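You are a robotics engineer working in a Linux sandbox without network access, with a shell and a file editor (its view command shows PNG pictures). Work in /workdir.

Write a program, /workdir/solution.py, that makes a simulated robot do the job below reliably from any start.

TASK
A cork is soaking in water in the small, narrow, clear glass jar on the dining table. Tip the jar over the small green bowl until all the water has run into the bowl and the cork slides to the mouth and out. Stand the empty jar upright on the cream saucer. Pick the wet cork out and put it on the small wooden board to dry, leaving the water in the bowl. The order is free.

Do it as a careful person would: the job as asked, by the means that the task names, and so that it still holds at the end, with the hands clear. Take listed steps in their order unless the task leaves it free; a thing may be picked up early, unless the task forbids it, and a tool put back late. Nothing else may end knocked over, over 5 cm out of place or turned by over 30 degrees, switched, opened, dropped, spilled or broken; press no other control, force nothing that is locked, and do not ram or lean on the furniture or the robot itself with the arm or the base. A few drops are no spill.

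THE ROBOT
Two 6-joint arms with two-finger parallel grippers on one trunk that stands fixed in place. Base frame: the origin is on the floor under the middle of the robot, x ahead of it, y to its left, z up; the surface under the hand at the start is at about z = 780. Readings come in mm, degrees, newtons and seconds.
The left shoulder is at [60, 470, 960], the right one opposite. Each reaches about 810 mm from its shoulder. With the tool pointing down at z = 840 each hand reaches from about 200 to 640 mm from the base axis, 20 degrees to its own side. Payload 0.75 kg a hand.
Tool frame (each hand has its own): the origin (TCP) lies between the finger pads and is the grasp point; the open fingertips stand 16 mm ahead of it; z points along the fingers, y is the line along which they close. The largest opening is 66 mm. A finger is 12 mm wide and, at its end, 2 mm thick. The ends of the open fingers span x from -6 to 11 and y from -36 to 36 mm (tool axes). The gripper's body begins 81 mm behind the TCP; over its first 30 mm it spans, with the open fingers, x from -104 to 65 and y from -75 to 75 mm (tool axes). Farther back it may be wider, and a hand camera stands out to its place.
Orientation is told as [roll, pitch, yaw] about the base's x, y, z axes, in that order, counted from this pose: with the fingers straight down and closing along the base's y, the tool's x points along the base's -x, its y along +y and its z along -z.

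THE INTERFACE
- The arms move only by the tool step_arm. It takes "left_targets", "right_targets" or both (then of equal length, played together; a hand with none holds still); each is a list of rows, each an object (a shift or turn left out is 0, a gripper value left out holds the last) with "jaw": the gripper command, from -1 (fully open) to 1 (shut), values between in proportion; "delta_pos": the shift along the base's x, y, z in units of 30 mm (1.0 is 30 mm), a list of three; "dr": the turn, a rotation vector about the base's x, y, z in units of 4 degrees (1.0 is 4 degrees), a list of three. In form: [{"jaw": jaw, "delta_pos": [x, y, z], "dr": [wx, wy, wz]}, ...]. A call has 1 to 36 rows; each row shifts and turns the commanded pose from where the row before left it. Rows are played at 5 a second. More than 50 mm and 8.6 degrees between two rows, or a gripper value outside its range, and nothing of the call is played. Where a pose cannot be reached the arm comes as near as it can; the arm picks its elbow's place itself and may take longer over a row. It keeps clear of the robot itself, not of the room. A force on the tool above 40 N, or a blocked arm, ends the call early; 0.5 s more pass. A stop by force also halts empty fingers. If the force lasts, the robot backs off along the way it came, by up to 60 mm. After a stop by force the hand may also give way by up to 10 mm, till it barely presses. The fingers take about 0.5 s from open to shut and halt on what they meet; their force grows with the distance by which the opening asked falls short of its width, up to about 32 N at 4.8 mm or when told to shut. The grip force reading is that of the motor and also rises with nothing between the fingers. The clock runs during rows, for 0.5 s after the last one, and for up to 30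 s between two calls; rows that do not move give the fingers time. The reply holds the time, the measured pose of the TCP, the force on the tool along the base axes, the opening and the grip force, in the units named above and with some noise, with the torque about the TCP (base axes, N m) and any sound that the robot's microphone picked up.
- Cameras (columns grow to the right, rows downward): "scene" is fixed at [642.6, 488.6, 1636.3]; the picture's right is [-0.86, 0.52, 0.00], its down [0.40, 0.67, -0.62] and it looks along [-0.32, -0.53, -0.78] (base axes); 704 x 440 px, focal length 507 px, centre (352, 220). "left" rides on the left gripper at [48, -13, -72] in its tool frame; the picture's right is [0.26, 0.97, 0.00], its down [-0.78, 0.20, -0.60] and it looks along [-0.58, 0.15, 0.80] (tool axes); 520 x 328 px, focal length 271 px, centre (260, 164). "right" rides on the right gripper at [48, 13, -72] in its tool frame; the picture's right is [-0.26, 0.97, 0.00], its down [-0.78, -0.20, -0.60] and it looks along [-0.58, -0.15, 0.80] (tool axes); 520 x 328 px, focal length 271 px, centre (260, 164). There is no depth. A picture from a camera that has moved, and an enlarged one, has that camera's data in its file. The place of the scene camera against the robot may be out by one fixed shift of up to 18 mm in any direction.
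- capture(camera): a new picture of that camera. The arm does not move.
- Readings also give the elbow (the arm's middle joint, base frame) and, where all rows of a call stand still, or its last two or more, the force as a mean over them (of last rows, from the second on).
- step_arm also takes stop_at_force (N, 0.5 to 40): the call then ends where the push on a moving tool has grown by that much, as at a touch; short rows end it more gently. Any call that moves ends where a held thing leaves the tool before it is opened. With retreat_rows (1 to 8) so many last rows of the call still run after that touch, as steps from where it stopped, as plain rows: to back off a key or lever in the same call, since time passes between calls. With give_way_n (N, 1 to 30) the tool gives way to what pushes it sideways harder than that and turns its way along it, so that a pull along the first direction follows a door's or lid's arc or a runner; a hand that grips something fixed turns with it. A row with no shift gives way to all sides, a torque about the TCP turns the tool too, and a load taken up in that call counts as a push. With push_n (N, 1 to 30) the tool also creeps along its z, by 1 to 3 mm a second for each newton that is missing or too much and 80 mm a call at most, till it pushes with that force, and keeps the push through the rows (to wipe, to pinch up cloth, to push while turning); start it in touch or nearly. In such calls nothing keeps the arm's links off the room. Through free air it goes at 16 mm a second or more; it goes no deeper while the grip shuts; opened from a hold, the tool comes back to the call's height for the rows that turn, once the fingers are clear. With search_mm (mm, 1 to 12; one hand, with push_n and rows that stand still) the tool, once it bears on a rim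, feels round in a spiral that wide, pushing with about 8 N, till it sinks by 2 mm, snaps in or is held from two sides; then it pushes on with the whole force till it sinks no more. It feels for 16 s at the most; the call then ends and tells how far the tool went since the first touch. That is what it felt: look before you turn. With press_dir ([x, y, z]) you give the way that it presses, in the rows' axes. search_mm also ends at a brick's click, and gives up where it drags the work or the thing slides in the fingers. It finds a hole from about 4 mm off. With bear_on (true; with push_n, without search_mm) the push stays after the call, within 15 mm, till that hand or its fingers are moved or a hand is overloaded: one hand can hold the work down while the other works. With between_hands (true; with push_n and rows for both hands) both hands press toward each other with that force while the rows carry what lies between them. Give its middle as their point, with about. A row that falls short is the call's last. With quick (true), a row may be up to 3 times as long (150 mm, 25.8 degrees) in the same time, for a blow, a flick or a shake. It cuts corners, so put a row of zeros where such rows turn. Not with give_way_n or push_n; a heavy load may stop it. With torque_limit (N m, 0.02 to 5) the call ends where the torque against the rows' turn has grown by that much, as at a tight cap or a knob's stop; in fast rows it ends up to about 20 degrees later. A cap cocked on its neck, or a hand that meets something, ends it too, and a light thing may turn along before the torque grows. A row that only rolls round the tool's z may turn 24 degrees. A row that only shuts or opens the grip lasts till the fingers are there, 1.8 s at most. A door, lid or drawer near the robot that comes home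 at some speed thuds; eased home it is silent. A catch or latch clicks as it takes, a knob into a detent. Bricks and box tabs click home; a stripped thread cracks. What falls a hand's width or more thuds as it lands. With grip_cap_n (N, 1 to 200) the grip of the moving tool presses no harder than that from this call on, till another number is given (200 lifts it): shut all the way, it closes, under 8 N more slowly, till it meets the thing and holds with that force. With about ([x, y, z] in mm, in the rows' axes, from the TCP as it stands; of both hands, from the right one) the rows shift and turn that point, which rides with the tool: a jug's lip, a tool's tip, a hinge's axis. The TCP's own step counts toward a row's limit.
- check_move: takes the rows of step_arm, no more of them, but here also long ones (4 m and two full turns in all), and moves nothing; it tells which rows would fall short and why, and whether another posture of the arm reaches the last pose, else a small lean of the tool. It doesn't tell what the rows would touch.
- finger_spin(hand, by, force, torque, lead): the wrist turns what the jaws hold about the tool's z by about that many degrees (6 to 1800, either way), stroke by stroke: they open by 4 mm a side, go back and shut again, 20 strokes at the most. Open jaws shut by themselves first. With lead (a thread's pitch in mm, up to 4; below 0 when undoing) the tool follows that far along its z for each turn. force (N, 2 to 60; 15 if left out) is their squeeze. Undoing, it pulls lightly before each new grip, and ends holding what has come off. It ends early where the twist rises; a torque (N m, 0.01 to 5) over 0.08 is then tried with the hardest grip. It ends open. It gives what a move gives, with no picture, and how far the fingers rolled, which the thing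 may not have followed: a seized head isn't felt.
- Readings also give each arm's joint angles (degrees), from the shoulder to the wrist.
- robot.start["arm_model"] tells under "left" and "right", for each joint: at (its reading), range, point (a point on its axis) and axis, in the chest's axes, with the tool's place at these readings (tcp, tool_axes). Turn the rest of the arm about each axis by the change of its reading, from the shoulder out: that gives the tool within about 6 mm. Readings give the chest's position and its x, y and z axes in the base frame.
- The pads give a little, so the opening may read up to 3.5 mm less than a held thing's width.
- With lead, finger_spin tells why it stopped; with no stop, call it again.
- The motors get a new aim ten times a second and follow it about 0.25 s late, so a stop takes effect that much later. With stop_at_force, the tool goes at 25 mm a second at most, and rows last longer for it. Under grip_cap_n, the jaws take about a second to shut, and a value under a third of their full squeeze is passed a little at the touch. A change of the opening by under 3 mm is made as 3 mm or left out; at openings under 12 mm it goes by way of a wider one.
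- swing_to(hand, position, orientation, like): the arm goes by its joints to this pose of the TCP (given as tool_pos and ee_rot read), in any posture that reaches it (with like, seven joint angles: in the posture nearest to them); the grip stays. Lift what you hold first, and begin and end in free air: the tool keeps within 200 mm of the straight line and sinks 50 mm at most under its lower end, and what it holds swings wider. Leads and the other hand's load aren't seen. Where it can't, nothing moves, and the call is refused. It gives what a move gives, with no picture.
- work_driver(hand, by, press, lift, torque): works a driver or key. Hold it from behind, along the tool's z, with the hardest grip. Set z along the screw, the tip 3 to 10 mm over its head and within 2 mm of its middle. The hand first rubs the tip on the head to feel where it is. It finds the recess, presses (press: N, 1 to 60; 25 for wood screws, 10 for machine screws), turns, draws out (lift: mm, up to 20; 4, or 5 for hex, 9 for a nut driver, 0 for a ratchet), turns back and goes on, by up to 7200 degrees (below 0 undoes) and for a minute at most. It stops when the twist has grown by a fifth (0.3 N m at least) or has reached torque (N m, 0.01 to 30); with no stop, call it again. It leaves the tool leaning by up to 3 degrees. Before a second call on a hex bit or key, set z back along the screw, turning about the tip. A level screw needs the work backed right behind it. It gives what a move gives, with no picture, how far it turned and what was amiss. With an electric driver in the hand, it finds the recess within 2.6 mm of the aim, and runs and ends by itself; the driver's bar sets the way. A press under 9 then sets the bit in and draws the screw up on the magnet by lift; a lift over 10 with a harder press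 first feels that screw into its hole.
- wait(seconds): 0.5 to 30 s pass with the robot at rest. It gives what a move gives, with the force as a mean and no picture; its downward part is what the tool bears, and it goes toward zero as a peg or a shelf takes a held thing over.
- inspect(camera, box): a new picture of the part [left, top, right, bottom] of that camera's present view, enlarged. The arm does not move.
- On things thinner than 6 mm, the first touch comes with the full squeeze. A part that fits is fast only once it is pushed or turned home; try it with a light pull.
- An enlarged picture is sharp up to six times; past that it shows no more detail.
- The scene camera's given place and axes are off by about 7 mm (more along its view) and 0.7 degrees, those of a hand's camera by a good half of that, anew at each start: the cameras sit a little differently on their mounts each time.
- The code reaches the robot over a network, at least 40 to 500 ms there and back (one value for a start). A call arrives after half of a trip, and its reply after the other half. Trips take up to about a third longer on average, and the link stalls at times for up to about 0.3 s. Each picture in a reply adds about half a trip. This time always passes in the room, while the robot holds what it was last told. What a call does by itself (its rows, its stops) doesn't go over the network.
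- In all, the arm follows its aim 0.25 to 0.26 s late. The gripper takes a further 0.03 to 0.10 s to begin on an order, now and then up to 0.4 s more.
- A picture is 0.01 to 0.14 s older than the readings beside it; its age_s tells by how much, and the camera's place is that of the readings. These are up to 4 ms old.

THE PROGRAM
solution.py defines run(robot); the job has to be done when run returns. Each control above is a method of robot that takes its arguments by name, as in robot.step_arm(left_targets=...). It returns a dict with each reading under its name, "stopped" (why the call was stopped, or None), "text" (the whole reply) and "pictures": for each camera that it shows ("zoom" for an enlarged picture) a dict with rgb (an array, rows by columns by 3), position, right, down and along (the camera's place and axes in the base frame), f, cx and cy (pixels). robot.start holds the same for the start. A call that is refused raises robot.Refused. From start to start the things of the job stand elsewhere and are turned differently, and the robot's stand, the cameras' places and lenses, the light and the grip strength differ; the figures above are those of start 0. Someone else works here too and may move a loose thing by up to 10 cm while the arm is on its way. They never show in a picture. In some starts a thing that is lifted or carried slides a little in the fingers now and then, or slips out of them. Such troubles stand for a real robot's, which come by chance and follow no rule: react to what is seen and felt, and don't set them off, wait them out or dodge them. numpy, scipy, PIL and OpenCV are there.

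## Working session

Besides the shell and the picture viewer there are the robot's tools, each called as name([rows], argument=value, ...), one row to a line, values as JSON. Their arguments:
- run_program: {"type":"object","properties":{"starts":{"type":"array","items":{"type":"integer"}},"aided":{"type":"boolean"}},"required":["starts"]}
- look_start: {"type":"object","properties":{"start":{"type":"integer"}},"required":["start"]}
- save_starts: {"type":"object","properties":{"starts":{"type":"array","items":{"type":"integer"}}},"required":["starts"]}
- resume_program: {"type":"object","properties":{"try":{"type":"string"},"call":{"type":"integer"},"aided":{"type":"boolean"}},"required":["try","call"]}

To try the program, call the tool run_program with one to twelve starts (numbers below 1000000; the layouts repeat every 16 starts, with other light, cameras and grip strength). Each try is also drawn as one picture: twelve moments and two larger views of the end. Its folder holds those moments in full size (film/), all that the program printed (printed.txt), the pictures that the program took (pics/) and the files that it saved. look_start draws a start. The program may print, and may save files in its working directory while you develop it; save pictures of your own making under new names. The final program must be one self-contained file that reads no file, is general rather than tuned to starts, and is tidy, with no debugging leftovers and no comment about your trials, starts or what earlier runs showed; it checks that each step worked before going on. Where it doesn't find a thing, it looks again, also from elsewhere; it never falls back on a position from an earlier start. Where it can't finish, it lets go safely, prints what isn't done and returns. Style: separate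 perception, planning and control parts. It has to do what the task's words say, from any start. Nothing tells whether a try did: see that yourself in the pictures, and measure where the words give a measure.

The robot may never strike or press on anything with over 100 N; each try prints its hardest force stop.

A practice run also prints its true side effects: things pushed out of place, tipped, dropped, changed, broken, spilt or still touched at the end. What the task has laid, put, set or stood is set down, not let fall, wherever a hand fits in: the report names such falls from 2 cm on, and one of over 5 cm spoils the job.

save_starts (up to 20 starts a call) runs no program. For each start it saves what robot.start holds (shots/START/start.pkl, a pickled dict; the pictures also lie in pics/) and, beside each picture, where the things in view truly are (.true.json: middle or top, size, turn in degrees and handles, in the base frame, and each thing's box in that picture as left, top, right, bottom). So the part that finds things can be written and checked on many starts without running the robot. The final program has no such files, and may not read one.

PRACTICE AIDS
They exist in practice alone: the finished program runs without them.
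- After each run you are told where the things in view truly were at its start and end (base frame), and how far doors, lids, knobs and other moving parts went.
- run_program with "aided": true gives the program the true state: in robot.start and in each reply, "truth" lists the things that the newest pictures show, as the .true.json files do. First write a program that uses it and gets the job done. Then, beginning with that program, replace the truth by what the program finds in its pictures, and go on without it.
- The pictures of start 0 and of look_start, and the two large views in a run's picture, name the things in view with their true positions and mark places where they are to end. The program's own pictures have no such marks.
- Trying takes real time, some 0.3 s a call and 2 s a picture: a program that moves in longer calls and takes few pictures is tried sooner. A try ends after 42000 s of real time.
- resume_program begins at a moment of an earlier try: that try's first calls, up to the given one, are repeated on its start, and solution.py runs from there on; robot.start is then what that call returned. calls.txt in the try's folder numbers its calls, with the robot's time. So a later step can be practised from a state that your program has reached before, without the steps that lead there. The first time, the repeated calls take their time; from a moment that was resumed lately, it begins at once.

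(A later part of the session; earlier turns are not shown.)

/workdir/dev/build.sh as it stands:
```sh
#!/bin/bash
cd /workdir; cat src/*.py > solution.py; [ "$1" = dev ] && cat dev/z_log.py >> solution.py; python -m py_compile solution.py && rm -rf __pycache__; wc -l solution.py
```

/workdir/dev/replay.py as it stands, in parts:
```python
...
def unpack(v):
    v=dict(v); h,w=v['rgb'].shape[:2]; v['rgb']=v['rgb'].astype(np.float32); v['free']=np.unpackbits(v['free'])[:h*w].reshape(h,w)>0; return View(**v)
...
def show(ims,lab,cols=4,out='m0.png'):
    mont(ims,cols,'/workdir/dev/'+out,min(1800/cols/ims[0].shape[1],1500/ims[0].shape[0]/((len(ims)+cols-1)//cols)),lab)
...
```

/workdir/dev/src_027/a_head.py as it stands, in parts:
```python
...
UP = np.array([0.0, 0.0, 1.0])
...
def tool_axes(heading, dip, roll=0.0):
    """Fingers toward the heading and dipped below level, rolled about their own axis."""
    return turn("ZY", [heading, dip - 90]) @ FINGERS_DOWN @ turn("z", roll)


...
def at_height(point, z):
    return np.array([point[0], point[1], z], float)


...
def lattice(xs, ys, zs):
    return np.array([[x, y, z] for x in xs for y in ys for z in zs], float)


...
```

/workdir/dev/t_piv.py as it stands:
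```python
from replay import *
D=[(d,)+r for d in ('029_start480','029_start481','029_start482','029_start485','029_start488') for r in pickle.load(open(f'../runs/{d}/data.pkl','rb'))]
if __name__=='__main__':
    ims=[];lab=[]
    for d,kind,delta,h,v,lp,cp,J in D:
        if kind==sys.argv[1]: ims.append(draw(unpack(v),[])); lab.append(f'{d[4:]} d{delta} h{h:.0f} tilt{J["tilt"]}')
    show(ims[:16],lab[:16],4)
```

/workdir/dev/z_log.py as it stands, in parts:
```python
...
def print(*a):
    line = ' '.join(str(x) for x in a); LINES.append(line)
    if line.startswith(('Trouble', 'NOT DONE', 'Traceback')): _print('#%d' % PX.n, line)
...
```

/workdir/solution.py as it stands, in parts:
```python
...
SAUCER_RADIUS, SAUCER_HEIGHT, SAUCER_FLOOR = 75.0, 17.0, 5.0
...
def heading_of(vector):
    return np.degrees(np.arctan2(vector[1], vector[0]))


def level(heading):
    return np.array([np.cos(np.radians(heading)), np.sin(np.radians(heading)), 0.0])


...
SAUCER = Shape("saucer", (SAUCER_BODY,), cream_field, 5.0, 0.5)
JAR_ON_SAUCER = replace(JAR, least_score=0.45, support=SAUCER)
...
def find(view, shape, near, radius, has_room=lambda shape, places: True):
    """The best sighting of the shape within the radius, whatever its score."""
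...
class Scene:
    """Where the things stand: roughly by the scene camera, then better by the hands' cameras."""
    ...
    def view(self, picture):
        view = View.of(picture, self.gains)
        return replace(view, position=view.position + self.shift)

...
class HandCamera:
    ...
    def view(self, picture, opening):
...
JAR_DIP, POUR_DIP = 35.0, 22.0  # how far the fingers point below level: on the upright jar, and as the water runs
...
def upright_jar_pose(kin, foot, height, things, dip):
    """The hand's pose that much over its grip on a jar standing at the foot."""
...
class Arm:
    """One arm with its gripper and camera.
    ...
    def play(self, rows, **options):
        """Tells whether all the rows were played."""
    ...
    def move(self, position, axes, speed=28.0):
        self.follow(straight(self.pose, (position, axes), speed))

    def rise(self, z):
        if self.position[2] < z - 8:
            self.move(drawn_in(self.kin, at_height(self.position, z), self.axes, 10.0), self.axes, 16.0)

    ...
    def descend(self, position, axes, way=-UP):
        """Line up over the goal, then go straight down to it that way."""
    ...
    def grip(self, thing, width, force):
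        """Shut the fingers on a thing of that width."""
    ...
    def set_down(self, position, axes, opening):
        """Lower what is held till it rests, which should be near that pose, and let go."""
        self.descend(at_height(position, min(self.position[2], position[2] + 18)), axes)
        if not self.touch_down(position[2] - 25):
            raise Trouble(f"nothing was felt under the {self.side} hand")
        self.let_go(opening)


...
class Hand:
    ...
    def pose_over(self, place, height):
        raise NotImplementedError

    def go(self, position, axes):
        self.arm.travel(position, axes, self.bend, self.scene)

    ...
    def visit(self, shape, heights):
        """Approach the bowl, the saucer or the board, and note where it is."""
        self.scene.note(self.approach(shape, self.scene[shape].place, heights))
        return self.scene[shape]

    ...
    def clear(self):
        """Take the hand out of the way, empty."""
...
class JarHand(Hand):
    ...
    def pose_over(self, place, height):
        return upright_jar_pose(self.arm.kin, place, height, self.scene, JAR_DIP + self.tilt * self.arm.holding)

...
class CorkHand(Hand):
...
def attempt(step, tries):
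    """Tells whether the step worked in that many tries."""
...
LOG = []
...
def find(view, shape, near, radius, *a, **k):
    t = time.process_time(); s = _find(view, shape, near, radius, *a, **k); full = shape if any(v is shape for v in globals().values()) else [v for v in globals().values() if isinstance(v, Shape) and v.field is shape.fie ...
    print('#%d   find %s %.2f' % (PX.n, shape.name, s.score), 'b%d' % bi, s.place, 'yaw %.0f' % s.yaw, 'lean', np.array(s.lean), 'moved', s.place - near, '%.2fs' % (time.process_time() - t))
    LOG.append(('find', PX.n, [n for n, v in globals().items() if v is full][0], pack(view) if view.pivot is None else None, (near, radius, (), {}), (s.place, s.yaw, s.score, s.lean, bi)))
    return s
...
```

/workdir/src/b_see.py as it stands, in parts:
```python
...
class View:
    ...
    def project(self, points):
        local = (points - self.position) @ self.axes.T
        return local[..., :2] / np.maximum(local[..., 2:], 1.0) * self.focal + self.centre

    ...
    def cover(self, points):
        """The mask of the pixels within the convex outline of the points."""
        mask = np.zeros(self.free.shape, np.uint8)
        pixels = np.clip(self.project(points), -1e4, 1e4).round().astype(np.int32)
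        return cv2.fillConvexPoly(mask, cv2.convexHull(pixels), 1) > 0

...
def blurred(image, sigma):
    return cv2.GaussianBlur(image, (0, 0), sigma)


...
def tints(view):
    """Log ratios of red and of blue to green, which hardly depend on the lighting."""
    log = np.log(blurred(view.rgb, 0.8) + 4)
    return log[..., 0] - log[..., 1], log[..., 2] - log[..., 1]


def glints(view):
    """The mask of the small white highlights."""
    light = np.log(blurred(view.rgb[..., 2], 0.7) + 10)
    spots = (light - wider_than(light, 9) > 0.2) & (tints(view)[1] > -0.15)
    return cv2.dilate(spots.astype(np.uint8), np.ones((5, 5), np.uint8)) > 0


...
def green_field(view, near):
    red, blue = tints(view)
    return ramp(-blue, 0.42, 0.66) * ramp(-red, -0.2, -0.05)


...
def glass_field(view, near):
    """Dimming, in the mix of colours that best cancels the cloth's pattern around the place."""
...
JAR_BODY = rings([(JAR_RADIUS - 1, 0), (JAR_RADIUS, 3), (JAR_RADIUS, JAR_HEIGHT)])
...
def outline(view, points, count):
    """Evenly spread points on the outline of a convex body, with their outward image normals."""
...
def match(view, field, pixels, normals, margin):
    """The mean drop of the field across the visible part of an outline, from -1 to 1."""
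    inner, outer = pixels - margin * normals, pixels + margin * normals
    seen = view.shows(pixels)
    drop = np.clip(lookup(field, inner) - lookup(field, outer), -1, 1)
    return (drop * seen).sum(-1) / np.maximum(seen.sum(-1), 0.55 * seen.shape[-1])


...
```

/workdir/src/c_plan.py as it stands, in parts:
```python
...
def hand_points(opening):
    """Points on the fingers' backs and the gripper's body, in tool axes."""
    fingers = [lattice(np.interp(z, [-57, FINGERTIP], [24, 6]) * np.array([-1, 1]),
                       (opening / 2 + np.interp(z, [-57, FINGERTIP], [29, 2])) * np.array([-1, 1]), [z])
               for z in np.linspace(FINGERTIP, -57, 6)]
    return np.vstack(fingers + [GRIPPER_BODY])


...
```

run_program(starts=[485,489,491,508], aided=true)

```text
start 485: the program ran to its end; ended at 58 s after 26 calls; force stops 0; side effects: glass jar is still touched; picture: runs/031_start485/film.png
truly, at the start (base frame, mm): glass jar middle [420.0, 70.0, 828.0], turned -90.0 degrees; bowl middle [354.0, -65.0, 812.0], turned -61.0 degrees; saucer middle [420.0, 230.0, 789.0], turned -90.0 degrees; cork middle [420.0, 70.0, 814.0], turned -94.0 degrees; wooden board middle [420.0, -280.0, 791.0], turned -90.0 degrees
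truly, at the end (base frame, mm): glass jar middle [425.0, 256.0, 892.0], turned -91.0 degrees; bowl middle [354.0, -65.0, 811.0], turned -61.0 degrees; saucer middle [420.0, 230.0, 789.0], turned -90.0 degrees; cork middle [359.0, -57.0, 799.0], turned 46.0 degrees; wooden board middle [420.0, -280.0, 791.0], turned -90.0 degrees; terracotta bowl middle [754.0, -24.0, 836.0], turned -90.0 degrees; stale round loaf middle [753.0, -24.0, 814.0], turned -90.0 degrees; bread loaf middle [766.0, -21.0, 872.0]; table cloth middle [746.0, -18.0, 770.0], its own corners [[214.0, 68.0, 596.0], [683.0, -509.0, 557.0], [1331.0, -111.0, 645.0], [805.0, 513.0, 601.0]], 87% lying open
#25 Traceback (most recent call last):
  File "solution.py", line 1259, in run
    try: _run(PX)
         ~~~~^^^^
  File "solution.py", line 1294, in gen
    right.clear(); attempt(left.empty_jar, 5); looks('empty', 0, 65); stand(65)
                                               ~~~~~^^^^^^^^^^^^^^^^
  File "solution.py", line 1280, in looks
    arm.move(mid + 25 * (axes @ JAR_IN_HAND[2]), axes); zoom(kind + str(roll), delta, h)
                                                        ~~~~^^^^^^^^^^^^^^^^^^^^^^^^^^^^
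  File "solution.py", line 1273, in zoom
    pic = robot.inspect(camera="scene", box=[int(c[0] - r), int(c[1] - r), int(c[0] + r), int(c[1] + r)])["pictures"]["zoom"]
          ~~~~~~~~~~~~~^^^^^^^^^^^^^^^^^^^^^^^^^^^^^^^^^^^^^^^^^^^^^^^^^^^^^^^^^^^^^^^^^^^^^^^^^^^^^^^^^^
  File "solution.py", line 1216, in call
    r = getattr(s.r, name)(**kw); s.n += 1; s.clock = r.get('clock', s.clock)
    return self._answer()
           ~~~~~~~~~~~~^^
Refused: 449 is not a number from 0 to 440

start 489: the program ran to its end; ended at 138 s after 77 calls; force stops 0; side effects: none; picture: runs/031_start489/film.png
truly, at the start (base frame, mm): glass jar middle [420.0, 120.0, 828.0], turned -90.0 degrees; bowl middle [504.0, -34.0, 812.0], turned -136.0 degrees; saucer middle [420.0, 280.0, 789.0], turned -90.0 degrees; cork middle [420.0, 120.0, 812.0], turned -91.0 degrees; wooden board middle [420.0, -230.0, 791.0], turned -90.0 degrees
truly, at the end (base frame, mm): glass jar middle [416.0, 274.0, 833.0], turned -81.0 degrees; bowl middle [504.0, -34.0, 811.0], turned -136.0 degrees; saucer middle [414.0, 279.0, 789.0], turned -90.0 degrees; cork middle [502.0, -32.0, 798.0], turned -29.0 degrees; wooden board middle [420.0, -230.0, 791.0], turned -90.0 degrees; terracotta bowl middle [754.0, 26.0, 836.0], turned -90.0 degrees; bread loaf middle [766.0, 29.0, 872.0]; stale round loaf middle [753.0, 26.0, 814.0], turned -90.0 degrees; table cloth middle [746.0, 32.0, 770.0], its own corners [[214.0, 118.0, 596.0], [683.0, -459.0, 557.0], [1331.0, -61.0, 645.0], [805.0, 563.0, 601.0]], 87% lying open
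#77 Traceback (most recent call last):
  File "solution.py", line 1259, in run
    try: _run(PX)
         ~~~~^^^^
  File "solution.py", line 1295, in gen
    for delta in rng.permutation([12, 22, 30, 42])[:3]: cycle('empty', delta)
                                                        ~~~~~^^^^^^^^^^^^^^^^
  File "solution.py", line 1287, in cycle
    arm.move(place + (h + 60) * UP, axes); arm.descend(place + h * UP, axes); arm.grip(jar, 52, 30); arm.rise(arm.position[2] + 50)
                                                                                                     ~~~~~~~~^^^^^^^^^^^^^^^^^^^^^^
  File "solution.py", line 854, in rise
    self.move(drawn_in(self.kin, at_height(self.position, z), self.axes, 10.0), self.axes, 16.0)
    ~~~~~~~~~^^^^^^^^^^^^^^^^^^^^^^^^^^^^^^^^^^^^^^^^^^^^^^^^^^^^^^^^^^^^^^^^^^^^^^^^^^^^^^^^^^^
  File "solution.py", line 850, in move
    self.follow(straight(self.pose, (position, axes), speed))
    ~~~~~~~~~~~^^^^^^^^^^^^^^^^^^^^^^^^^^^^^^^^^^^^^^^^^^^^^^
  File "solution.py", line 1243, in follow
    try: return _follow(s, poses, in_free_air)
                ~~~~~~~^^^^^^^^^^^^^^^^^^^^^^^
  File "solution.py", line 841, in follow
    if self.play(self.rows_along(self.kin.paced([self.joints] + postures, slowness))):
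       ~~~~~~~~~^^^^^^^^^^^^^^^^^^^^^^^^^^^^^^^^^^^^^^^^^^^^^^^^^^^^^^^^^^^^^^^^^^^^^
  File "solution.py", line 829, in play
    raise Trouble(f"the {self.side} hand lost its hold")
<run_path>.Trouble: the left hand lost its hold

start 491: the program ran to its end; ended at 61 s after 25 calls; force stops 0; side effects: glass jar is still touched; picture: runs/031_start491/film.png
truly, at the start (base frame, mm): glass jar middle [470.0, 70.0, 828.0], turned -90.0 degrees; bowl middle [510.0, -67.0, 812.0], turned 81.0 degrees; saucer middle [470.0, 230.0, 789.0], turned -90.0 degrees; cork middle [470.0, 70.0, 811.0], turned -91.0 degrees; wooden board middle [470.0, -280.0, 791.0], turned -90.0 degrees
truly, at the end (base frame, mm): glass jar middle [474.0, 256.0, 893.0], turned -92.0 degrees; bowl middle [510.0, -67.0, 811.0], turned 81.0 degrees; saucer middle [470.0, 230.0, 789.0], turned -90.0 degrees; cork middle [504.0, -92.0, 804.0], turned -20.0 degrees; wooden board middle [470.0, -280.0, 791.0], turned -90.0 degrees; terracotta bowl middle [804.0, -24.0, 836.0], turned -90.0 degrees; stale round loaf middle [803.0, -24.0, 814.0], turned -90.0 degrees; bread loaf middle [816.0, -21.0, 872.0]; table cloth middle [796.0, -18.0, 770.0], its own corners [[264.0, 68.0, 596.0], [733.0, -509.0, 557.0], [1381.0, -111.0, 645.0], [855.0, 513.0, 601.0]], 87% lying open
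#24 Traceback (most recent call last):
  File "solution.py", line 1259, in run
    try: _run(PX)
         ~~~~^^^^
  File "solution.py", line 1294, in gen
    right.clear(); attempt(left.empty_jar, 5); looks('empty', 0, 65); stand(65)
                                               ~~~~~^^^^^^^^^^^^^^^^
  File "solution.py", line 1280, in looks
    arm.move(mid + 25 * (axes @ JAR_IN_HAND[2]), axes); zoom(kind + str(roll), delta, h)
                                                        ~~~~^^^^^^^^^^^^^^^^^^^^^^^^^^^^
  File "solution.py", line 1273, in zoom
    pic = robot.inspect(camera="scene", box=[int(c[0] - r), int(c[1] - r), int(c[0] + r), int(c[1] + r)])["pictures"]["zoom"]
          ~~~~~~~~~~~~~^^^^^^^^^^^^^^^^^^^^^^^^^^^^^^^^^^^^^^^^^^^^^^^^^^^^^^^^^^^^^^^^^^^^^^^^^^^^^^^^^^
  File "solution.py", line 1216, in call
    r = getattr(s.r, name)(**kw); s.n += 1; s.clock = r.get('clock', s.clock)
    return self._answer()
           ~~~~~~~~~~~~^^
Refused: 445 is not a number from 0 to 440

start 508: the program ran to its end; ended at 59 s after 28 calls; force stops 0; side effects: glass jar is still touched; picture: runs/031_start508/film.png
truly, at the start (base frame, mm): glass jar middle [470.0, 20.0, 828.0], turned -90.0 degrees; bowl middle [514.0, -120.0, 812.0], turned 63.0 degrees; saucer middle [470.0, 180.0, 789.0], turned -90.0 degrees; wooden board middle [470.0, -330.0, 791.0], turned -90.0 degrees
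truly, at the end (base frame, mm): glass jar middle [491.0, 200.0, 893.0], turned -93.0 degrees; bowl middle [514.0, -120.0, 811.0], turned 63.0 degrees; saucer middle [470.0, 180.0, 789.0], turned -90.0 degrees; cork middle [510.0, -105.0, 797.0], turned -84.0 degrees; wooden board middle [470.0, -330.0, 791.0], turned -90.0 degrees; terracotta bowl middle [804.0, -74.0, 836.0], turned -90.0 degrees; stale round loaf middle [803.0, -74.0, 814.0], turned -90.0 degrees; bread loaf middle [816.0, -71.0, 872.0]; table cloth middle [796.0, -68.0, 770.0], its own corners [[264.0, 18.0, 596.0], [733.0, -559.0, 557.0], [1381.0, -161.0, 645.0], [855.0, 463.0, 601.0]], 87% lying open
#27 Traceback (most recent call last):
  File "solution.py", line 1259, in run
    try: _run(PX)
         ~~~~^^^^
  File "solution.py", line 1294, in gen
    right.clear(); attempt(left.empty_jar, 5); looks('empty', 0, 65); stand(65)
                                               ~~~~~^^^^^^^^^^^^^^^^
  File "solution.py", line 1280, in looks
    arm.move(mid + 25 * (axes @ JAR_IN_HAND[2]), axes); zoom(kind + str(roll), delta, h)
                                                        ~~~~^^^^^^^^^^^^^^^^^^^^^^^^^^^^
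  File "solution.py", line 1273, in zoom
    pic = robot.inspect(camera="scene", box=[int(c[0] - r), int(c[1] - r), int(c[0] + r), int(c[1] + r)])["pictures"]["zoom"]
          ~~~~~~~~~~~~~^^^^^^^^^^^^^^^^^^^^^^^^^^^^^^^^^^^^^^^^^^^^^^^^^^^^^^^^^^^^^^^^^^^^^^^^^^^^^^^^^^
  File "solution.py", line 1216, in call
    r = getattr(s.r, name)(**kw); s.n += 1; s.clock = r.get('clock', s.clock)
    return self._answer()
           ~~~~~~~~~~~~^^
Refused: 476 is not a number from 0 to 440
```

```bash
cd /workdir/dev && cat > t_piv6.py <<'E'
from t_piv import *
DS=np.arange(-20,56,3.)
def landscape(v,pose,margin=2.0,scale=1.0,count=96):
    p0,axes=pose; near=at_height(p0,781)
    dark=blurred(v.rgb.mean(2),1)<0.45*np.median(v.rgb.mean(2)[v.free]); 
    v=replace(v,free=v.free&(tints(v)[0]<.4)&(green_field(v,near)<.5)&~glints(v)&~v.cover(hand_points(52)@axes.T+p0))
    back=v.position+(p0-v.position)*(v.position[2]-781)/(v.position[2]-p0[2])
    f=blurred(glass_field(v,back).astype(np.float32)*scale,margin/3)
    g=np.arange(-24,25,1.5); off=lattice(g,g,[0])@v.axes; out=[]
    for dl in DS:
        R=axes@tool_axes(0,35+dl,180).T; p,n=outline(v,(JAR_BODY-72*UP)@R.T+p0,count)
        s=match(v,f,v.project(p+off[:,None]),n,margin); out.append((s.max(),off[s.argmax()],p+off[s.argmax()]))
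    return out,v,f
if __name__=='__main__':
  ims=[];lab=[]
  for d,kind,delta,h,v,lp,cp,J in D:
    if kind=='side':
        out,v,f=landscape(unpack(v),lp); l=np.array([o[0] for o in out]); i=l.argmax(); t=J['tilt']*(-1 if delta<0 else 1)
        print(d,'true',t,'est',DS[i],'%.2f wrong %.2f'%(l[i],l[abs(DS-t)>12].max()),out[i][1]@v.axes.T)
        g=np.clip(110+(f-np.median(f[v.free]))*45,0,255).astype(np.uint8); im=np.dstack([g]*3); im[~v.free]=im[~v.free]//2+np.array([0,0,60],np.uint8)
        c=v.project(lp[0])+[-10,-20]; im=cv2.resize(cv2.getRectSubPix(im,(150,150),tuple(c)),None,fx=2,fy=2)
        for q in v.project(out[i][2][::3]): cv2.circle(im,tuple(((q-c+75)*2).astype(int)),1,(255,0,255),-1)
        ims.append(im); lab.append(f'{d[9:]} t{t} e{DS[i]:.0f}')
  show(ims,lab,6)
E
python t_piv6.py
```

```text
029_start480 true 5 est -14.0 0.71 wrong 0.71 [ 6.  6. -0.]
029_start480 true 30 est 1.0 0.77 wrong 0.77 [-24.    7.5  -0. ]
029_start480 true 37 est 49.0 0.74 wrong 0.70 [  7.5 -18.    0. ]
029_start480 true -10 est 4.0 0.78 wrong 0.78 [  7.5 -10.5   0. ]
029_start480 true 14 est 28.0 0.76 wrong 0.76 [ 10.5 -12.   -0. ]
029_start481 true 1 est -5.0 0.67 wrong 0.60 [-10.5   1.5   0. ]
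029_start481 true -11 est -11.0 0.68 wrong 0.62 [ -9. -12.   0.]
029_start482 true 1 est -20.0 0.69 wrong 0.69 [-12.   6.  -0.]
029_start482 true 16 est 16.0 0.80 wrong 0.65 [ 4.5 -1.5 -0. ]
029_start482 true -10 est -11.0 0.63 wrong 0.49 [ 4.5 -6.   0. ]
029_start482 true 41 est 34.0 0.71 wrong 0.56 [-1.5 13.5  0. ]
029_start482 true 29 est 31.0 0.70 wrong 0.57 [ 3.  3. -0.]
029_start485 true 1 est 1.0 0.63 wrong 0.57 [ 3. 18. -0.]
029_start488 true 1 est -2.0 0.89 wrong 0.55 [-3.  10.5 -0. ]
029_start488 true 40 est 40.0 0.91 wrong 0.42 [-10.5  -6.    0. ]
029_start488 true 28 est 25.0 0.93 wrong 0.46 [-6.   1.5 -0. ]
029_start488 true -10 est -8.0 0.83 wrong 0.53 [ -3.  -10.5  -0. ]
029_start488 true 15 est 16.0 0.82 wrong 0.57 [-6.  -4.5  0. ]
```

View /workdir/dev/m0.png

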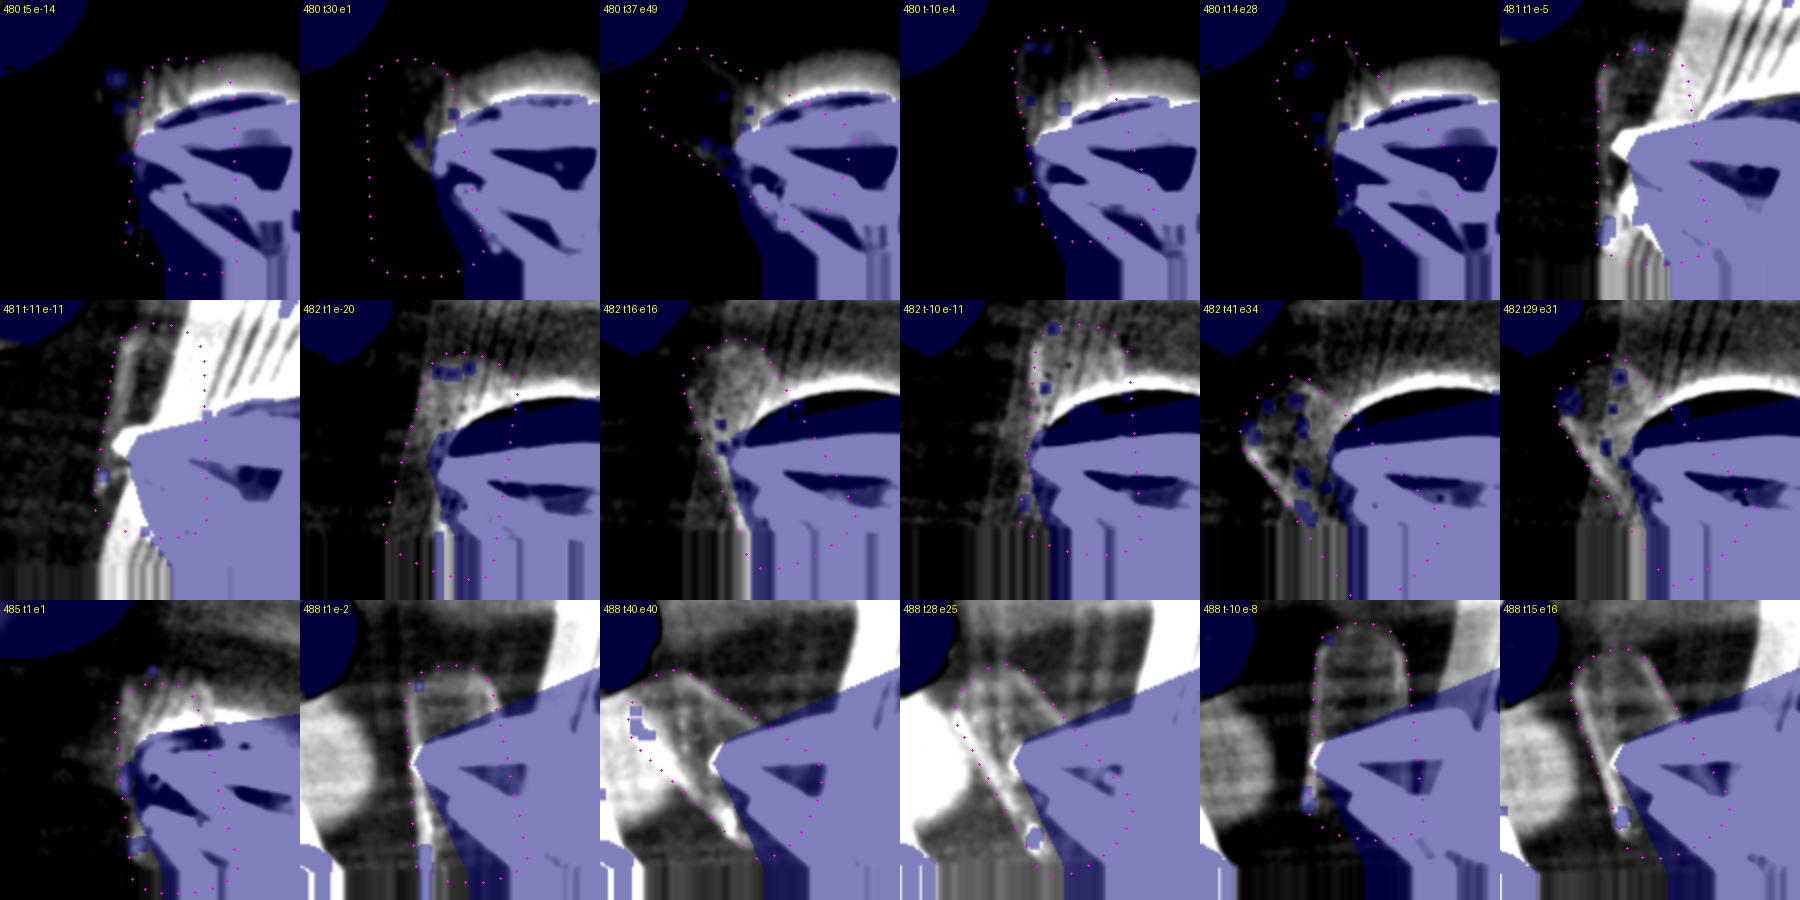

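```bash
cd /workdir && cat > dev/z_gen.py <<'E'

# ---------------- experiment: easing the grip on a pivoted jar
def gen(robot):
    arms = Arm(robot, "left"), Arm(robot, "right")
    scene = Scene(robot.start["pictures"]["scene"], [arm.camera.first_view for arm in arms])
    left, right = JarHand(arms[0], scene), CorkHand(arms[1], scene); arm = left.arm; kin = arm.kin
    rng = np.random.default_rng(int(abs(robot.start['left_tool_pos'][1]) * 10))
    def last(): return [x for x in LOG if x[0] == 'call' and any(t['name'] == 'glass jar' for t in x[4].get('truth', []))][-1][4]
    def true(): return [t for t in last()['truth'] if t['name'] == 'glass jar'][0]
    def ease(h):
        floor = scene[SAUCER].place + SAUCER_FLOOR * UP; left.tilt = 0
        arm.move(*left.pose_over(floor, h - 65 + 45)); arm.move(*left.pose_over(floor, h - 65 + 18), 9.0)
        for cap in (30, 10, 5, 3, 2, 1, 1):
            arm.play([{"jaw": 1.0}] * 5, grip_cap_n=cap); t = true()
            print('EASE', cap, 'tilt', t['tilt'], t['centre'], t['foot_top_z'], 'w', arm.opening, 'f', last()['left_grip_force'])
        arm.play([{"jaw": 1.0}] * 3, grip_cap_n=30); print('EASE back', true()['tilt'], true()['centre'])
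    def cycle(delta):
        h = rng.uniform(64, 80); floor = scene[SAUCER].place + SAUCER_FLOOR * UP
        left.tilt = 0; left.go(*left.pose_over(floor, 60)); jar = find(arm.view(), JAR_ON_SAUCER, floor, 30)
        place = jar.place if jar.score > .65 else floor
        p, axes = upright_jar_pose(kin, place, 0, scene, JAR_DIP + delta); place = at_height(place, floor[2]) + delta * .12 * level(heading_of(axes[:, 2]))
        arm.move(place + (h + 60) * UP, axes); arm.descend(place + h * UP, axes); arm.grip(jar, 52, 30); arm.rise(arm.position[2] + 40)
        print('CYCLE', delta, h); ease(h); left.tilt = max(0, true()['tilt'] - 3); stand()
    def stand():
        floor = left.visit(SAUCER, (55, 50)).place + SAUCER_FLOOR * UP
        arm.set_down(*left.pose_over(floor, 0), 66); print('SET', true())
    right.clear(); attempt(left.empty_jar, 5); print('CYCLE', 0, 65); ease(65); stand()
    for delta in (40, 25): cycle(delta)
_run = gen
E
cd dev; ./build.sh dev; cat z_gen.py >> ../solution.py; python -m py_compile ../solution.py; rm -rf ../__pycache__
```

```text
1261 solution.py
```

run_program(starts=[482,483,488], aided=true)

```text
start 482: the program ran to its end; ended at 180 s after 106 calls; force stops 0; side effects: none; picture: runs/032_start482/film.png
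truly, at the start (base frame, mm): glass jar middle [470.0, 120.0, 828.0], turned -90.0 degrees; bowl middle [434.0, -22.0, 812.0], turned -152.0 degrees; saucer middle [470.0, 280.0, 789.0], turned -90.0 degrees; wooden board middle [470.0, -230.0, 791.0], turned -90.0 degrees
truly, at the end (base frame, mm): glass jar middle [477.0, 283.0, 833.0], turned -112.0 degrees; bowl middle [434.0, -22.0, 811.0], turned -152.0 degrees; saucer middle [469.0, 281.0, 789.0], turned -90.0 degrees; cork middle [434.0, -17.0, 796.0], turned 107.0 degrees; wooden board middle [470.0, -230.0, 791.0], turned -90.0 degrees

start 483: the program ran to its end; ended at 207 s after 108 calls; force stops 0; side effects: none; picture: runs/032_start483/film.png
truly, at the start (base frame, mm): glass jar middle [470.0, 120.0, 828.0], turned -90.0 degrees; bowl middle [396.0, -33.0, 812.0], turned 0.0 degrees; saucer middle [470.0, 280.0, 789.0], turned -90.0 degrees; wooden board middle [470.0, -230.0, 791.0], turned -90.0 degrees
truly, at the end (base frame, mm): glass jar middle [470.0, 274.0, 833.0], turned -109.0 degrees; bowl middle [396.0, -33.0, 811.0], turned 0.0 degrees; saucer middle [469.0, 280.0, 789.0], turned -90.0 degrees; cork middle [395.0, -18.0, 797.0], turned 51.0 degrees; wooden board middle [470.0, -230.0, 791.0], turned -90.0 degrees; terracotta bowl middle [804.0, 26.0, 836.0], turned -90.0 degrees

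start 488: the program ran to its end; ended at 190 s after 108 calls; force stops 0; side effects: none; picture: runs/032_start488/film.png
truly, at the start (base frame, mm): glass jar middle [470.0, 70.0, 828.0], turned -90.0 degrees; bowl middle [555.0, -90.0, 812.0], turned -13.0 degrees; saucer middle [470.0, 230.0, 789.0], turned -90.0 degrees; wooden board middle [470.0, -280.0, 791.0], turned -90.0 degrees
truly, at the end (base frame, mm): glass jar middle [469.0, 229.0, 833.0], turned -108.0 degrees; bowl middle [555.0, -90.0, 811.0], turned -13.0 degrees; saucer middle [470.0, 230.0, 789.0], turned -90.0 degrees; wooden board middle [470.0, -280.0, 791.0], turned -90.0 degrees
```

```bash
cd /workdir; for d in runs/032_*; do echo $d; grep -E "^(EASE|CYCLE|SET|Trouble)|TEXT" $d/log.txt | cut -c1-170; done
```

```text
runs/032_start482
   TEXT None ['heard: thud']
CYCLE 0 65
EASE 30 tilt 0 [471.0, 283.0, 848.0] [800.0, 895.0] w 47.1 f 31.6
EASE 10 tilt 0 [470.0, 284.0, 846.0] [799.0, 894.0] w 47.9 f 11.5
EASE 5 tilt 0 [470.0, 283.0, 846.0] [799.0, 894.0] w 47.9 f 7.4
EASE 3 tilt 0 [469.0, 283.0, 846.0] [798.0, 893.0] w 48.3 f 3.8
EASE 2 tilt 0 [469.0, 283.0, 845.0] [798.0, 893.0] w 48.3 f 4.0
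EASE 1 tilt 0 [470.0, 283.0, 846.0] [799.0, 894.0] w 48.3 f 3.3
EASE 1 tilt 0 [469.0, 283.0, 846.0] [798.0, 893.0] w 48.3 f 3.8
EASE back 0 [469.0, 284.0, 846.0]
SET {'name': 'glass jar', 'centre': [471.0, 283.0, 833.0], 'size': [52.0, 52.0, 95.0], 'yaw': -73.0, 'tilt': 0, 'foot_top_z': [786.0, 881.0]}
CYCLE 40 71.67732491847447
EASE 30 tilt 42 [489.0, 283.0, 861.0] [806.0, 916.0] w 49.4 f 33.3
EASE 10 tilt 41 [488.0, 285.0, 860.0] [805.0, 915.0] w 49.8 f 10.8
EASE 5 tilt 41 [488.0, 284.0, 860.0] [805.0, 916.0] w 50.2 f 7.1
EASE 3 tilt 22 [484.0, 285.0, 857.0] [800.0, 914.0] w 49.8 f 2.9
EASE 2 tilt 0 [491.0, 284.0, 833.0] [786.0, 881.0] w 47.9 f 4.4
EASE 1 tilt 1 [492.0, 283.0, 834.0] [786.0, 882.0] w 48.3 f 3.3
EASE 1 tilt 1 [491.0, 283.0, 834.0] [786.0, 882.0] w 48.3 f 3.8
EASE back 1 [491.0, 284.0, 834.0]
SET {'name': 'glass jar', 'centre': [489.0, 281.0, 833.0], 'size': [52.0, 52.0, 95.0], 'yaw': -110.0, 'tilt': 0, 'foot_top_z': [786.0, 881.0]}
CYCLE 25 70.44559695898471
EASE 30 tilt 27 [477.0, 282.0, 856.0] [799.0, 913.0] w 47.1 f 32.4
EASE 10 tilt 26 [476.0, 283.0, 855.0] [797.0, 912.0] w 47.5 f 11.0
EASE 5 tilt 26 [476.0, 283.0, 854.0] [797.0, 912.0] w 47.5 f 7.5
EASE 3 tilt 27 [476.0, 282.0, 855.0] [798.0, 913.0] w 47.9 f 3.8
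EASE 2 tilt 27 [476.0, 282.0, 855.0] [798.0, 912.0] w 47.9 f 3.5
EASE 1 tilt 26 [476.0, 282.0, 854.0] [797.0, 911.0] w 47.9 f 4.2
EASE 1 tilt 26 [475.0, 282.0, 854.0] [796.0, 911.0] w 47.9 f 3.4
EASE back 26 [475.0, 283.0, 853.0]
SET {'name': 'glass jar', 'centre': [477.0, 283.0, 833.0], 'size': [52.0, 52.0, 95.0], 'yaw': -112.0, 'tilt': 0, 'foot_top_z': [786.0, 881.0]}
runs/032_start483
CYCLE 0 65
EASE 30 tilt 1 [470.0, 277.0, 853.0] [805.0, 901.0] w 46.8 f 33.0
EASE 10 tilt 1 [470.0, 277.0, 853.0] [805.0, 901.0] w 47.2 f 11.1
EASE 5 tilt 1 [470.0, 277.0, 853.0] [805.0, 901.0] w 47.3 f 6.9
EASE 3 tilt 1 [470.0, 278.0, 852.0] [804.0, 900.0] w 47.5 f 3.8
EASE 2 tilt 1 [470.0, 278.0, 852.0] [804.0, 900.0] w 47.5 f 3.9
EASE 1 tilt 1 [470.0, 278.0, 851.0] [803.0, 899.0] w 47.5 f 3.6
EASE 1 tilt 1 [470.0, 278.0, 851.0] [803.0, 899.0] w 47.5 f 3.7
EASE back 1 [469.0, 279.0, 850.0]
SET {'name': 'glass jar', 'centre': [472.0, 281.0, 833.0], 'size': [52.0, 52.0, 95.0], 'yaw': -74.0, 'tilt': 0, 'foot_top_z': [786.0, 881.0]}
CYCLE 40 73.84832245622857
EASE 30 tilt 40 [487.0, 275.0, 856.0] [800.0, 911.0] w 48.7 f 32.5
EASE 10 tilt 40 [487.0, 276.0, 856.0] [800.0, 912.0] w 49.1 f 11.4
EASE 5 tilt 40 [487.0, 276.0, 856.0] [800.0, 912.0] w 49.2 f 6.7
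EASE 3 tilt 27 [482.0, 279.0, 851.0] [794.0, 908.0] w 49.1 f 2.8
EASE 2 tilt 27 [482.0, 279.0, 851.0] [794.0, 908.0] w 49.1 f 3.0
EASE 1 tilt 27 [481.0, 279.0, 851.0] [794.0, 908.0] w 49.1 f 2.9
EASE 1 tilt 27 [481.0, 279.0, 851.0] [794.0, 907.0] w 49.1 f 2.7
EASE back 27 [481.0, 279.0, 851.0]
SET {'name': 'glass jar', 'centre': [472.0, 275.0, 833.0], 'size': [52.0, 52.0, 95.0], 'yaw': -109.0, 'tilt': 0, 'foot_top_z': [786.0, 881.0]}
CYCLE 25 64.31547039094256
EASE 30 tilt 25 [474.0, 273.0, 854.0] [798.0, 910.0] w 47.5 f 33.1
EASE 10 tilt 25 [474.0, 273.0, 854.0] [798.0, 910.0] w 47.9 f 11.3
EASE 5 tilt 25 [473.0, 273.0, 853.0] [796.0, 909.0] w 48.1 f 7.0
EASE 3 tilt 25 [473.0, 273.0, 852.0] [796.0, 908.0] w 48.2 f 4.2
EASE 2 tilt 25 [473.0, 273.0, 852.0] [796.0, 908.0] w 48.2 f 4.0
EASE 1 tilt 25 [473.0, 273.0, 852.0] [796.0, 908.0] w 48.2 f 3.1
EASE 1 tilt 25 [473.0, 273.0, 852.0] [795.0, 908.0] w 48.2 f 3.1
EASE back 25 [474.0, 272.0, 853.0]
SET {'name': 'glass jar', 'centre': [470.0, 274.0, 833.0], 'size': [52.0, 52.0, 95.0], 'yaw': -109.0, 'tilt': 0, 'foot_top_z': [786.0, 881.0]}
runs/032_start488
CYCLE 0 65
EASE 30 tilt 1 [467.0, 231.0, 856.0] [808.0, 904.0] w 46.4 f 33.1
EASE 10 tilt 0 [467.0, 230.0, 856.0] [808.0, 903.0] w 47.2 f 10.9
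EASE 5 tilt 1 [467.0, 231.0, 855.0] [807.0, 903.0] w 47.2 f 7.1
EASE 3 tilt 1 [467.0, 231.0, 855.0] [807.0, 902.0] w 47.2 f 4.1
EASE 2 tilt 1 [467.0, 231.0, 854.0] [806.0, 902.0] w 47.2 f 4.4
EASE 1 tilt 1 [466.0, 231.0, 854.0] [806.0, 902.0] w 47.2 f 3.4
EASE 1 tilt 1 [466.0, 231.0, 854.0] [806.0, 902.0] w 47.2 f 3.7
EASE back 1 [467.0, 230.0, 854.0]
SET {'name': 'glass jar', 'centre': [467.0, 230.0, 833.0], 'size': [52.0, 52.0, 95.0], 'yaw': -77.0, 'tilt': 0, 'foot_top_z': [786.0, 881.0]}
CYCLE 40 72.29193303163586
EASE 30 tilt 40 [485.0, 229.0, 855.0] [800.0, 910.0] w 50.0 f 32.4
EASE 10 tilt 40 [485.0, 229.0, 854.0] [799.0, 909.0] w 50.4 f 10.8
EASE 5 tilt 40 [485.0, 229.0, 854.0] [799.0, 909.0] w 50.4 f 7.0
EASE 3 tilt 28 [481.0, 230.0, 852.0] [795.0, 908.0] w 50.4 f 3.2
EASE 2 tilt 28 [481.0, 230.0, 851.0] [795.0, 907.0] w 50.4 f 3.2
EASE 1 tilt 28 [481.0, 230.0, 851.0] [795.0, 907.0] w 50.4 f 2.4
EASE 1 tilt 28 [481.0, 230.0, 851.0] [794.0, 907.0] w 50.4 f 2.9
EASE back 28 [481.0, 229.0, 851.0]
SET {'name': 'glass jar', 'centre': [475.0, 230.0, 833.0], 'size': [52.0, 52.0, 95.0], 'yaw': -108.0, 'tilt': 0, 'foot_top_z': [786.0, 881.0]}
CYCLE 25 74.77300646660173
EASE 30 tilt 25 [478.0, 229.0, 852.0] [797.0, 908.0] w 49.7 f 32.4
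EASE 10 tilt 24 [477.0, 230.0, 851.0] [795.0, 906.0] w 49.7 f 11.0
EASE 5 tilt 25 [477.0, 230.0, 851.0] [796.0, 906.0] w 50.0 f 7.0
EASE 3 tilt 24 [477.0, 230.0, 850.0] [795.0, 906.0] w 50.0 f 4.0
EASE 2 tilt 24 [477.0, 230.0, 850.0] [795.0, 905.0] w 50.0 f 4.1
EASE 1 tilt 24 [477.0, 230.0, 850.0] [795.0, 905.0] w 50.0 f 3.1
EASE 1 tilt 24 [477.0, 230.0, 850.0] [795.0, 905.0] w 50.0 f 3.2
EASE back 24 [477.0, 230.0, 850.0]
SET {'name': 'glass jar', 'centre': [469.0, 229.0, 833.0], 'size': [52.0, 52.0, 95.0], 'yaw': -108.0, 'tilt': 0, 'foot_top_z': [786.0, 881.0]}
```

```bash
cd /workdir; ls; ls dev src; wc -l src/*; cat dev/build.sh; cat src/a_head.py
```

```text
dev
pics
runs
shots
solution.py
src
start0
dev:
an1.py
an_cork.py
an_f2.py
an_f3.py
an_f4.py
an_far.py
an_fric.py
an_hold.py
an_lat.py
an_mid.py
an_pour.py
an_reach.py
an_td.py
an_td2.py
an_touch.py
base.py
big13.pkl
build.sh
camerr.py
cloth.pkl
col.py
common.py
corks.pkl
evalf.py
ex1.py
ex2.py
exp_grip.py
fing.py
flat.py
gt.py
inbowl.pkl
inhand.py
inhand_pics.py
kin.py
m0.png
m1.png
m2.png
map.pkl
mapembed.py
mk_holds.py
mk_jars.py
mk_scenes.py
mk_sholds.py
mkexp.py
mkmap.py
mkmap2.py
mock.py
mont.py
o1.txt
o2.txt
o3.txt
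reg0.py
reg1.py
replay.py
solution_005.py
solution_021.py
solution_027.py
src_004
src_005b
src_011b
src_016
src_018
src_021
src_027
t_1016.py
t_2035.py
t_492.py
t_bb.py
t_bfalse.py
t_bfit.py
t_bfit2.py
t_bmask.py
t_bread.py
t_cf.py
t_cf2.py
t_cf3.py
t_cl2.py
t_cl3.py
t_cl4.py
t_cloth.py
t_core.py
t_cork.py
t_faint.py
t_far492.py
t_fb.py
t_fine.py
t_glass.py
t_h3.py
t_h4.py
t_hbread.py
t_held.py
t_held2.py
t_injar.py
t_js.py
t_miss.py
t_mount.py
t_nobread.py
t_obs.py
t_one.py
t_piv.py
t_piv2.py
t_piv3.py
t_piv4.py
t_piv5.py
t_piv6.py
t_pl.py
t_plan.py
t_plan2.py
t_plan3.py
t_prop.py
t_prop2.py
t_prop3.py
t_prop4.py
t_sbread.py
t_sc2.py
t_sc3.py
t_scene.py
t_scene2.py
t_scene3.py
t_sl.py
t_sl2.py
t_start.py
t_tilt.py
t_wb.py
x_drop.py
x_slide.py
z_gen.py
z_log.py

src:
a_head.py
b_see.py
c_plan.py
d_control.py
e_job.py
   94 src/a_head.py
  440 src/b_see.py
  218 src/c_plan.py
  185 src/d_control.py
  262 src/e_job.py
 1199 total
#!/bin/bash
cd /workdir; cat src/*.py > solution.py; [ "$1" = dev ] && cat dev/z_log.py >> solution.py; python -m py_compile solution.py && rm -rf __pycache__; wc -l solution.py
"""Empty a jar of water and a cork into a bowl, stand the jar on a saucer, put the cork on a board.

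Lengths are in mm and angles in degrees, in the base frame unless said otherwise.
The arms' readings are off by several mm and degrees, differently in each posture, so every
grasp and set-down is steered by the hand's own camera from close to its final posture.

Perception fits the outlines of known shapes to pictures. Planning turns what was seen into poses
and paths. Control plays them on an arm. The job strings these together: the left hand takes the
jar, the right hand the cork.
"""
from dataclasses import dataclass, replace

import cv2
import numpy as np
from scipy.optimize import least_squares
from scipy.spatial.transform import Rotation

TABLE_Z, TABLE_EDGE_X = 781.0, 260.0
JAR_RADIUS, JAR_HEIGHT, JAR_GRIP_HEIGHT = 26.0, 95.0, 65.0
BOWL_RADIUS, BOWL_HEIGHT, BOWL_FLOOR, BOWL_FLOOR_RADIUS = 70.0, 61.0, 5.0, 31.0
SAUCER_RADIUS, SAUCER_HEIGHT, SAUCER_FLOOR = 75.0, 17.0, 5.0
BOARD_SIDES, BOARD_HEIGHT = (160.0, 150.0), 20.0
CORK_RADIUS, CORK_LENGTH = 11.5, 40.0
FULL_OPENING = 66.0
WORK_AREA, WORK_RADIUS = np.array([300.0, 0.0, TABLE_Z]), 480.0  # all that the hands can reach
MOVED_AT_MOST = 130.0  # how far a thing may be from where it was last seen
SCENE_ERROR = 70.0  # how far the scene camera and a hand's camera may disagree
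PLAIN_SCORE = 0.6  # an outline that matches worse may be a patch of bare, shiny table
NEUTRAL_GAINS = np.ones(3, np.float32)


class Trouble(Exception):
    """A step could not be done."""


# ======================================================================== geometry

UP = np.array([0.0, 0.0, 1.0])
FINGERS_DOWN = np.diag([-1.0, 1.0, -1.0])


def turn(axes, angles):
    return Rotation.from_euler(axes, angles, degrees=True).as_matrix()


def turn_by(vector):
    return Rotation.from_rotvec(vector, degrees=True).as_matrix()


def turn_between(first, second):
    """The rotation vector that takes one orientation to the other."""
    return Rotation.from_matrix(second @ first.T).as_rotvec(degrees=True)


def angle_between(first, second):
    return np.linalg.norm(turn_between(first, second))


def tool_axes(heading, dip, roll=0.0):
    """Fingers toward the heading and dipped below level, rolled about their own axis."""
    return turn("ZY", [heading, dip - 90]) @ FINGERS_DOWN @ turn("z", roll)


def heading_of(vector):
    return np.degrees(np.arctan2(vector[1], vector[0]))


def level(heading):
    return np.array([np.cos(np.radians(heading)), np.sin(np.radians(heading)), 0.0])


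def apart(first, second):
    """Distance as seen from above."""
    return np.linalg.norm(np.asarray(first)[..., :2] - np.asarray(second)[..., :2], axis=-1)


def at_height(point, z):
    return np.array([point[0], point[1], z], float)


def rings(profile, count=48):
    """Points on a solid of revolution, from its (radius, height) pairs."""
    angle = np.linspace(0, 2 * np.pi, count, endpoint=False)
    return np.vstack([np.c_[r * np.cos(angle), r * np.sin(angle), np.full(count, z)] for r, z in profile])


def lattice(xs, ys, zs):
    return np.array([[x, y, z] for x in xs for y in ys for z in zs], float)


def ramp(value, low, high):
    return np.clip((value - low) / (high - low), 0, 1)
```

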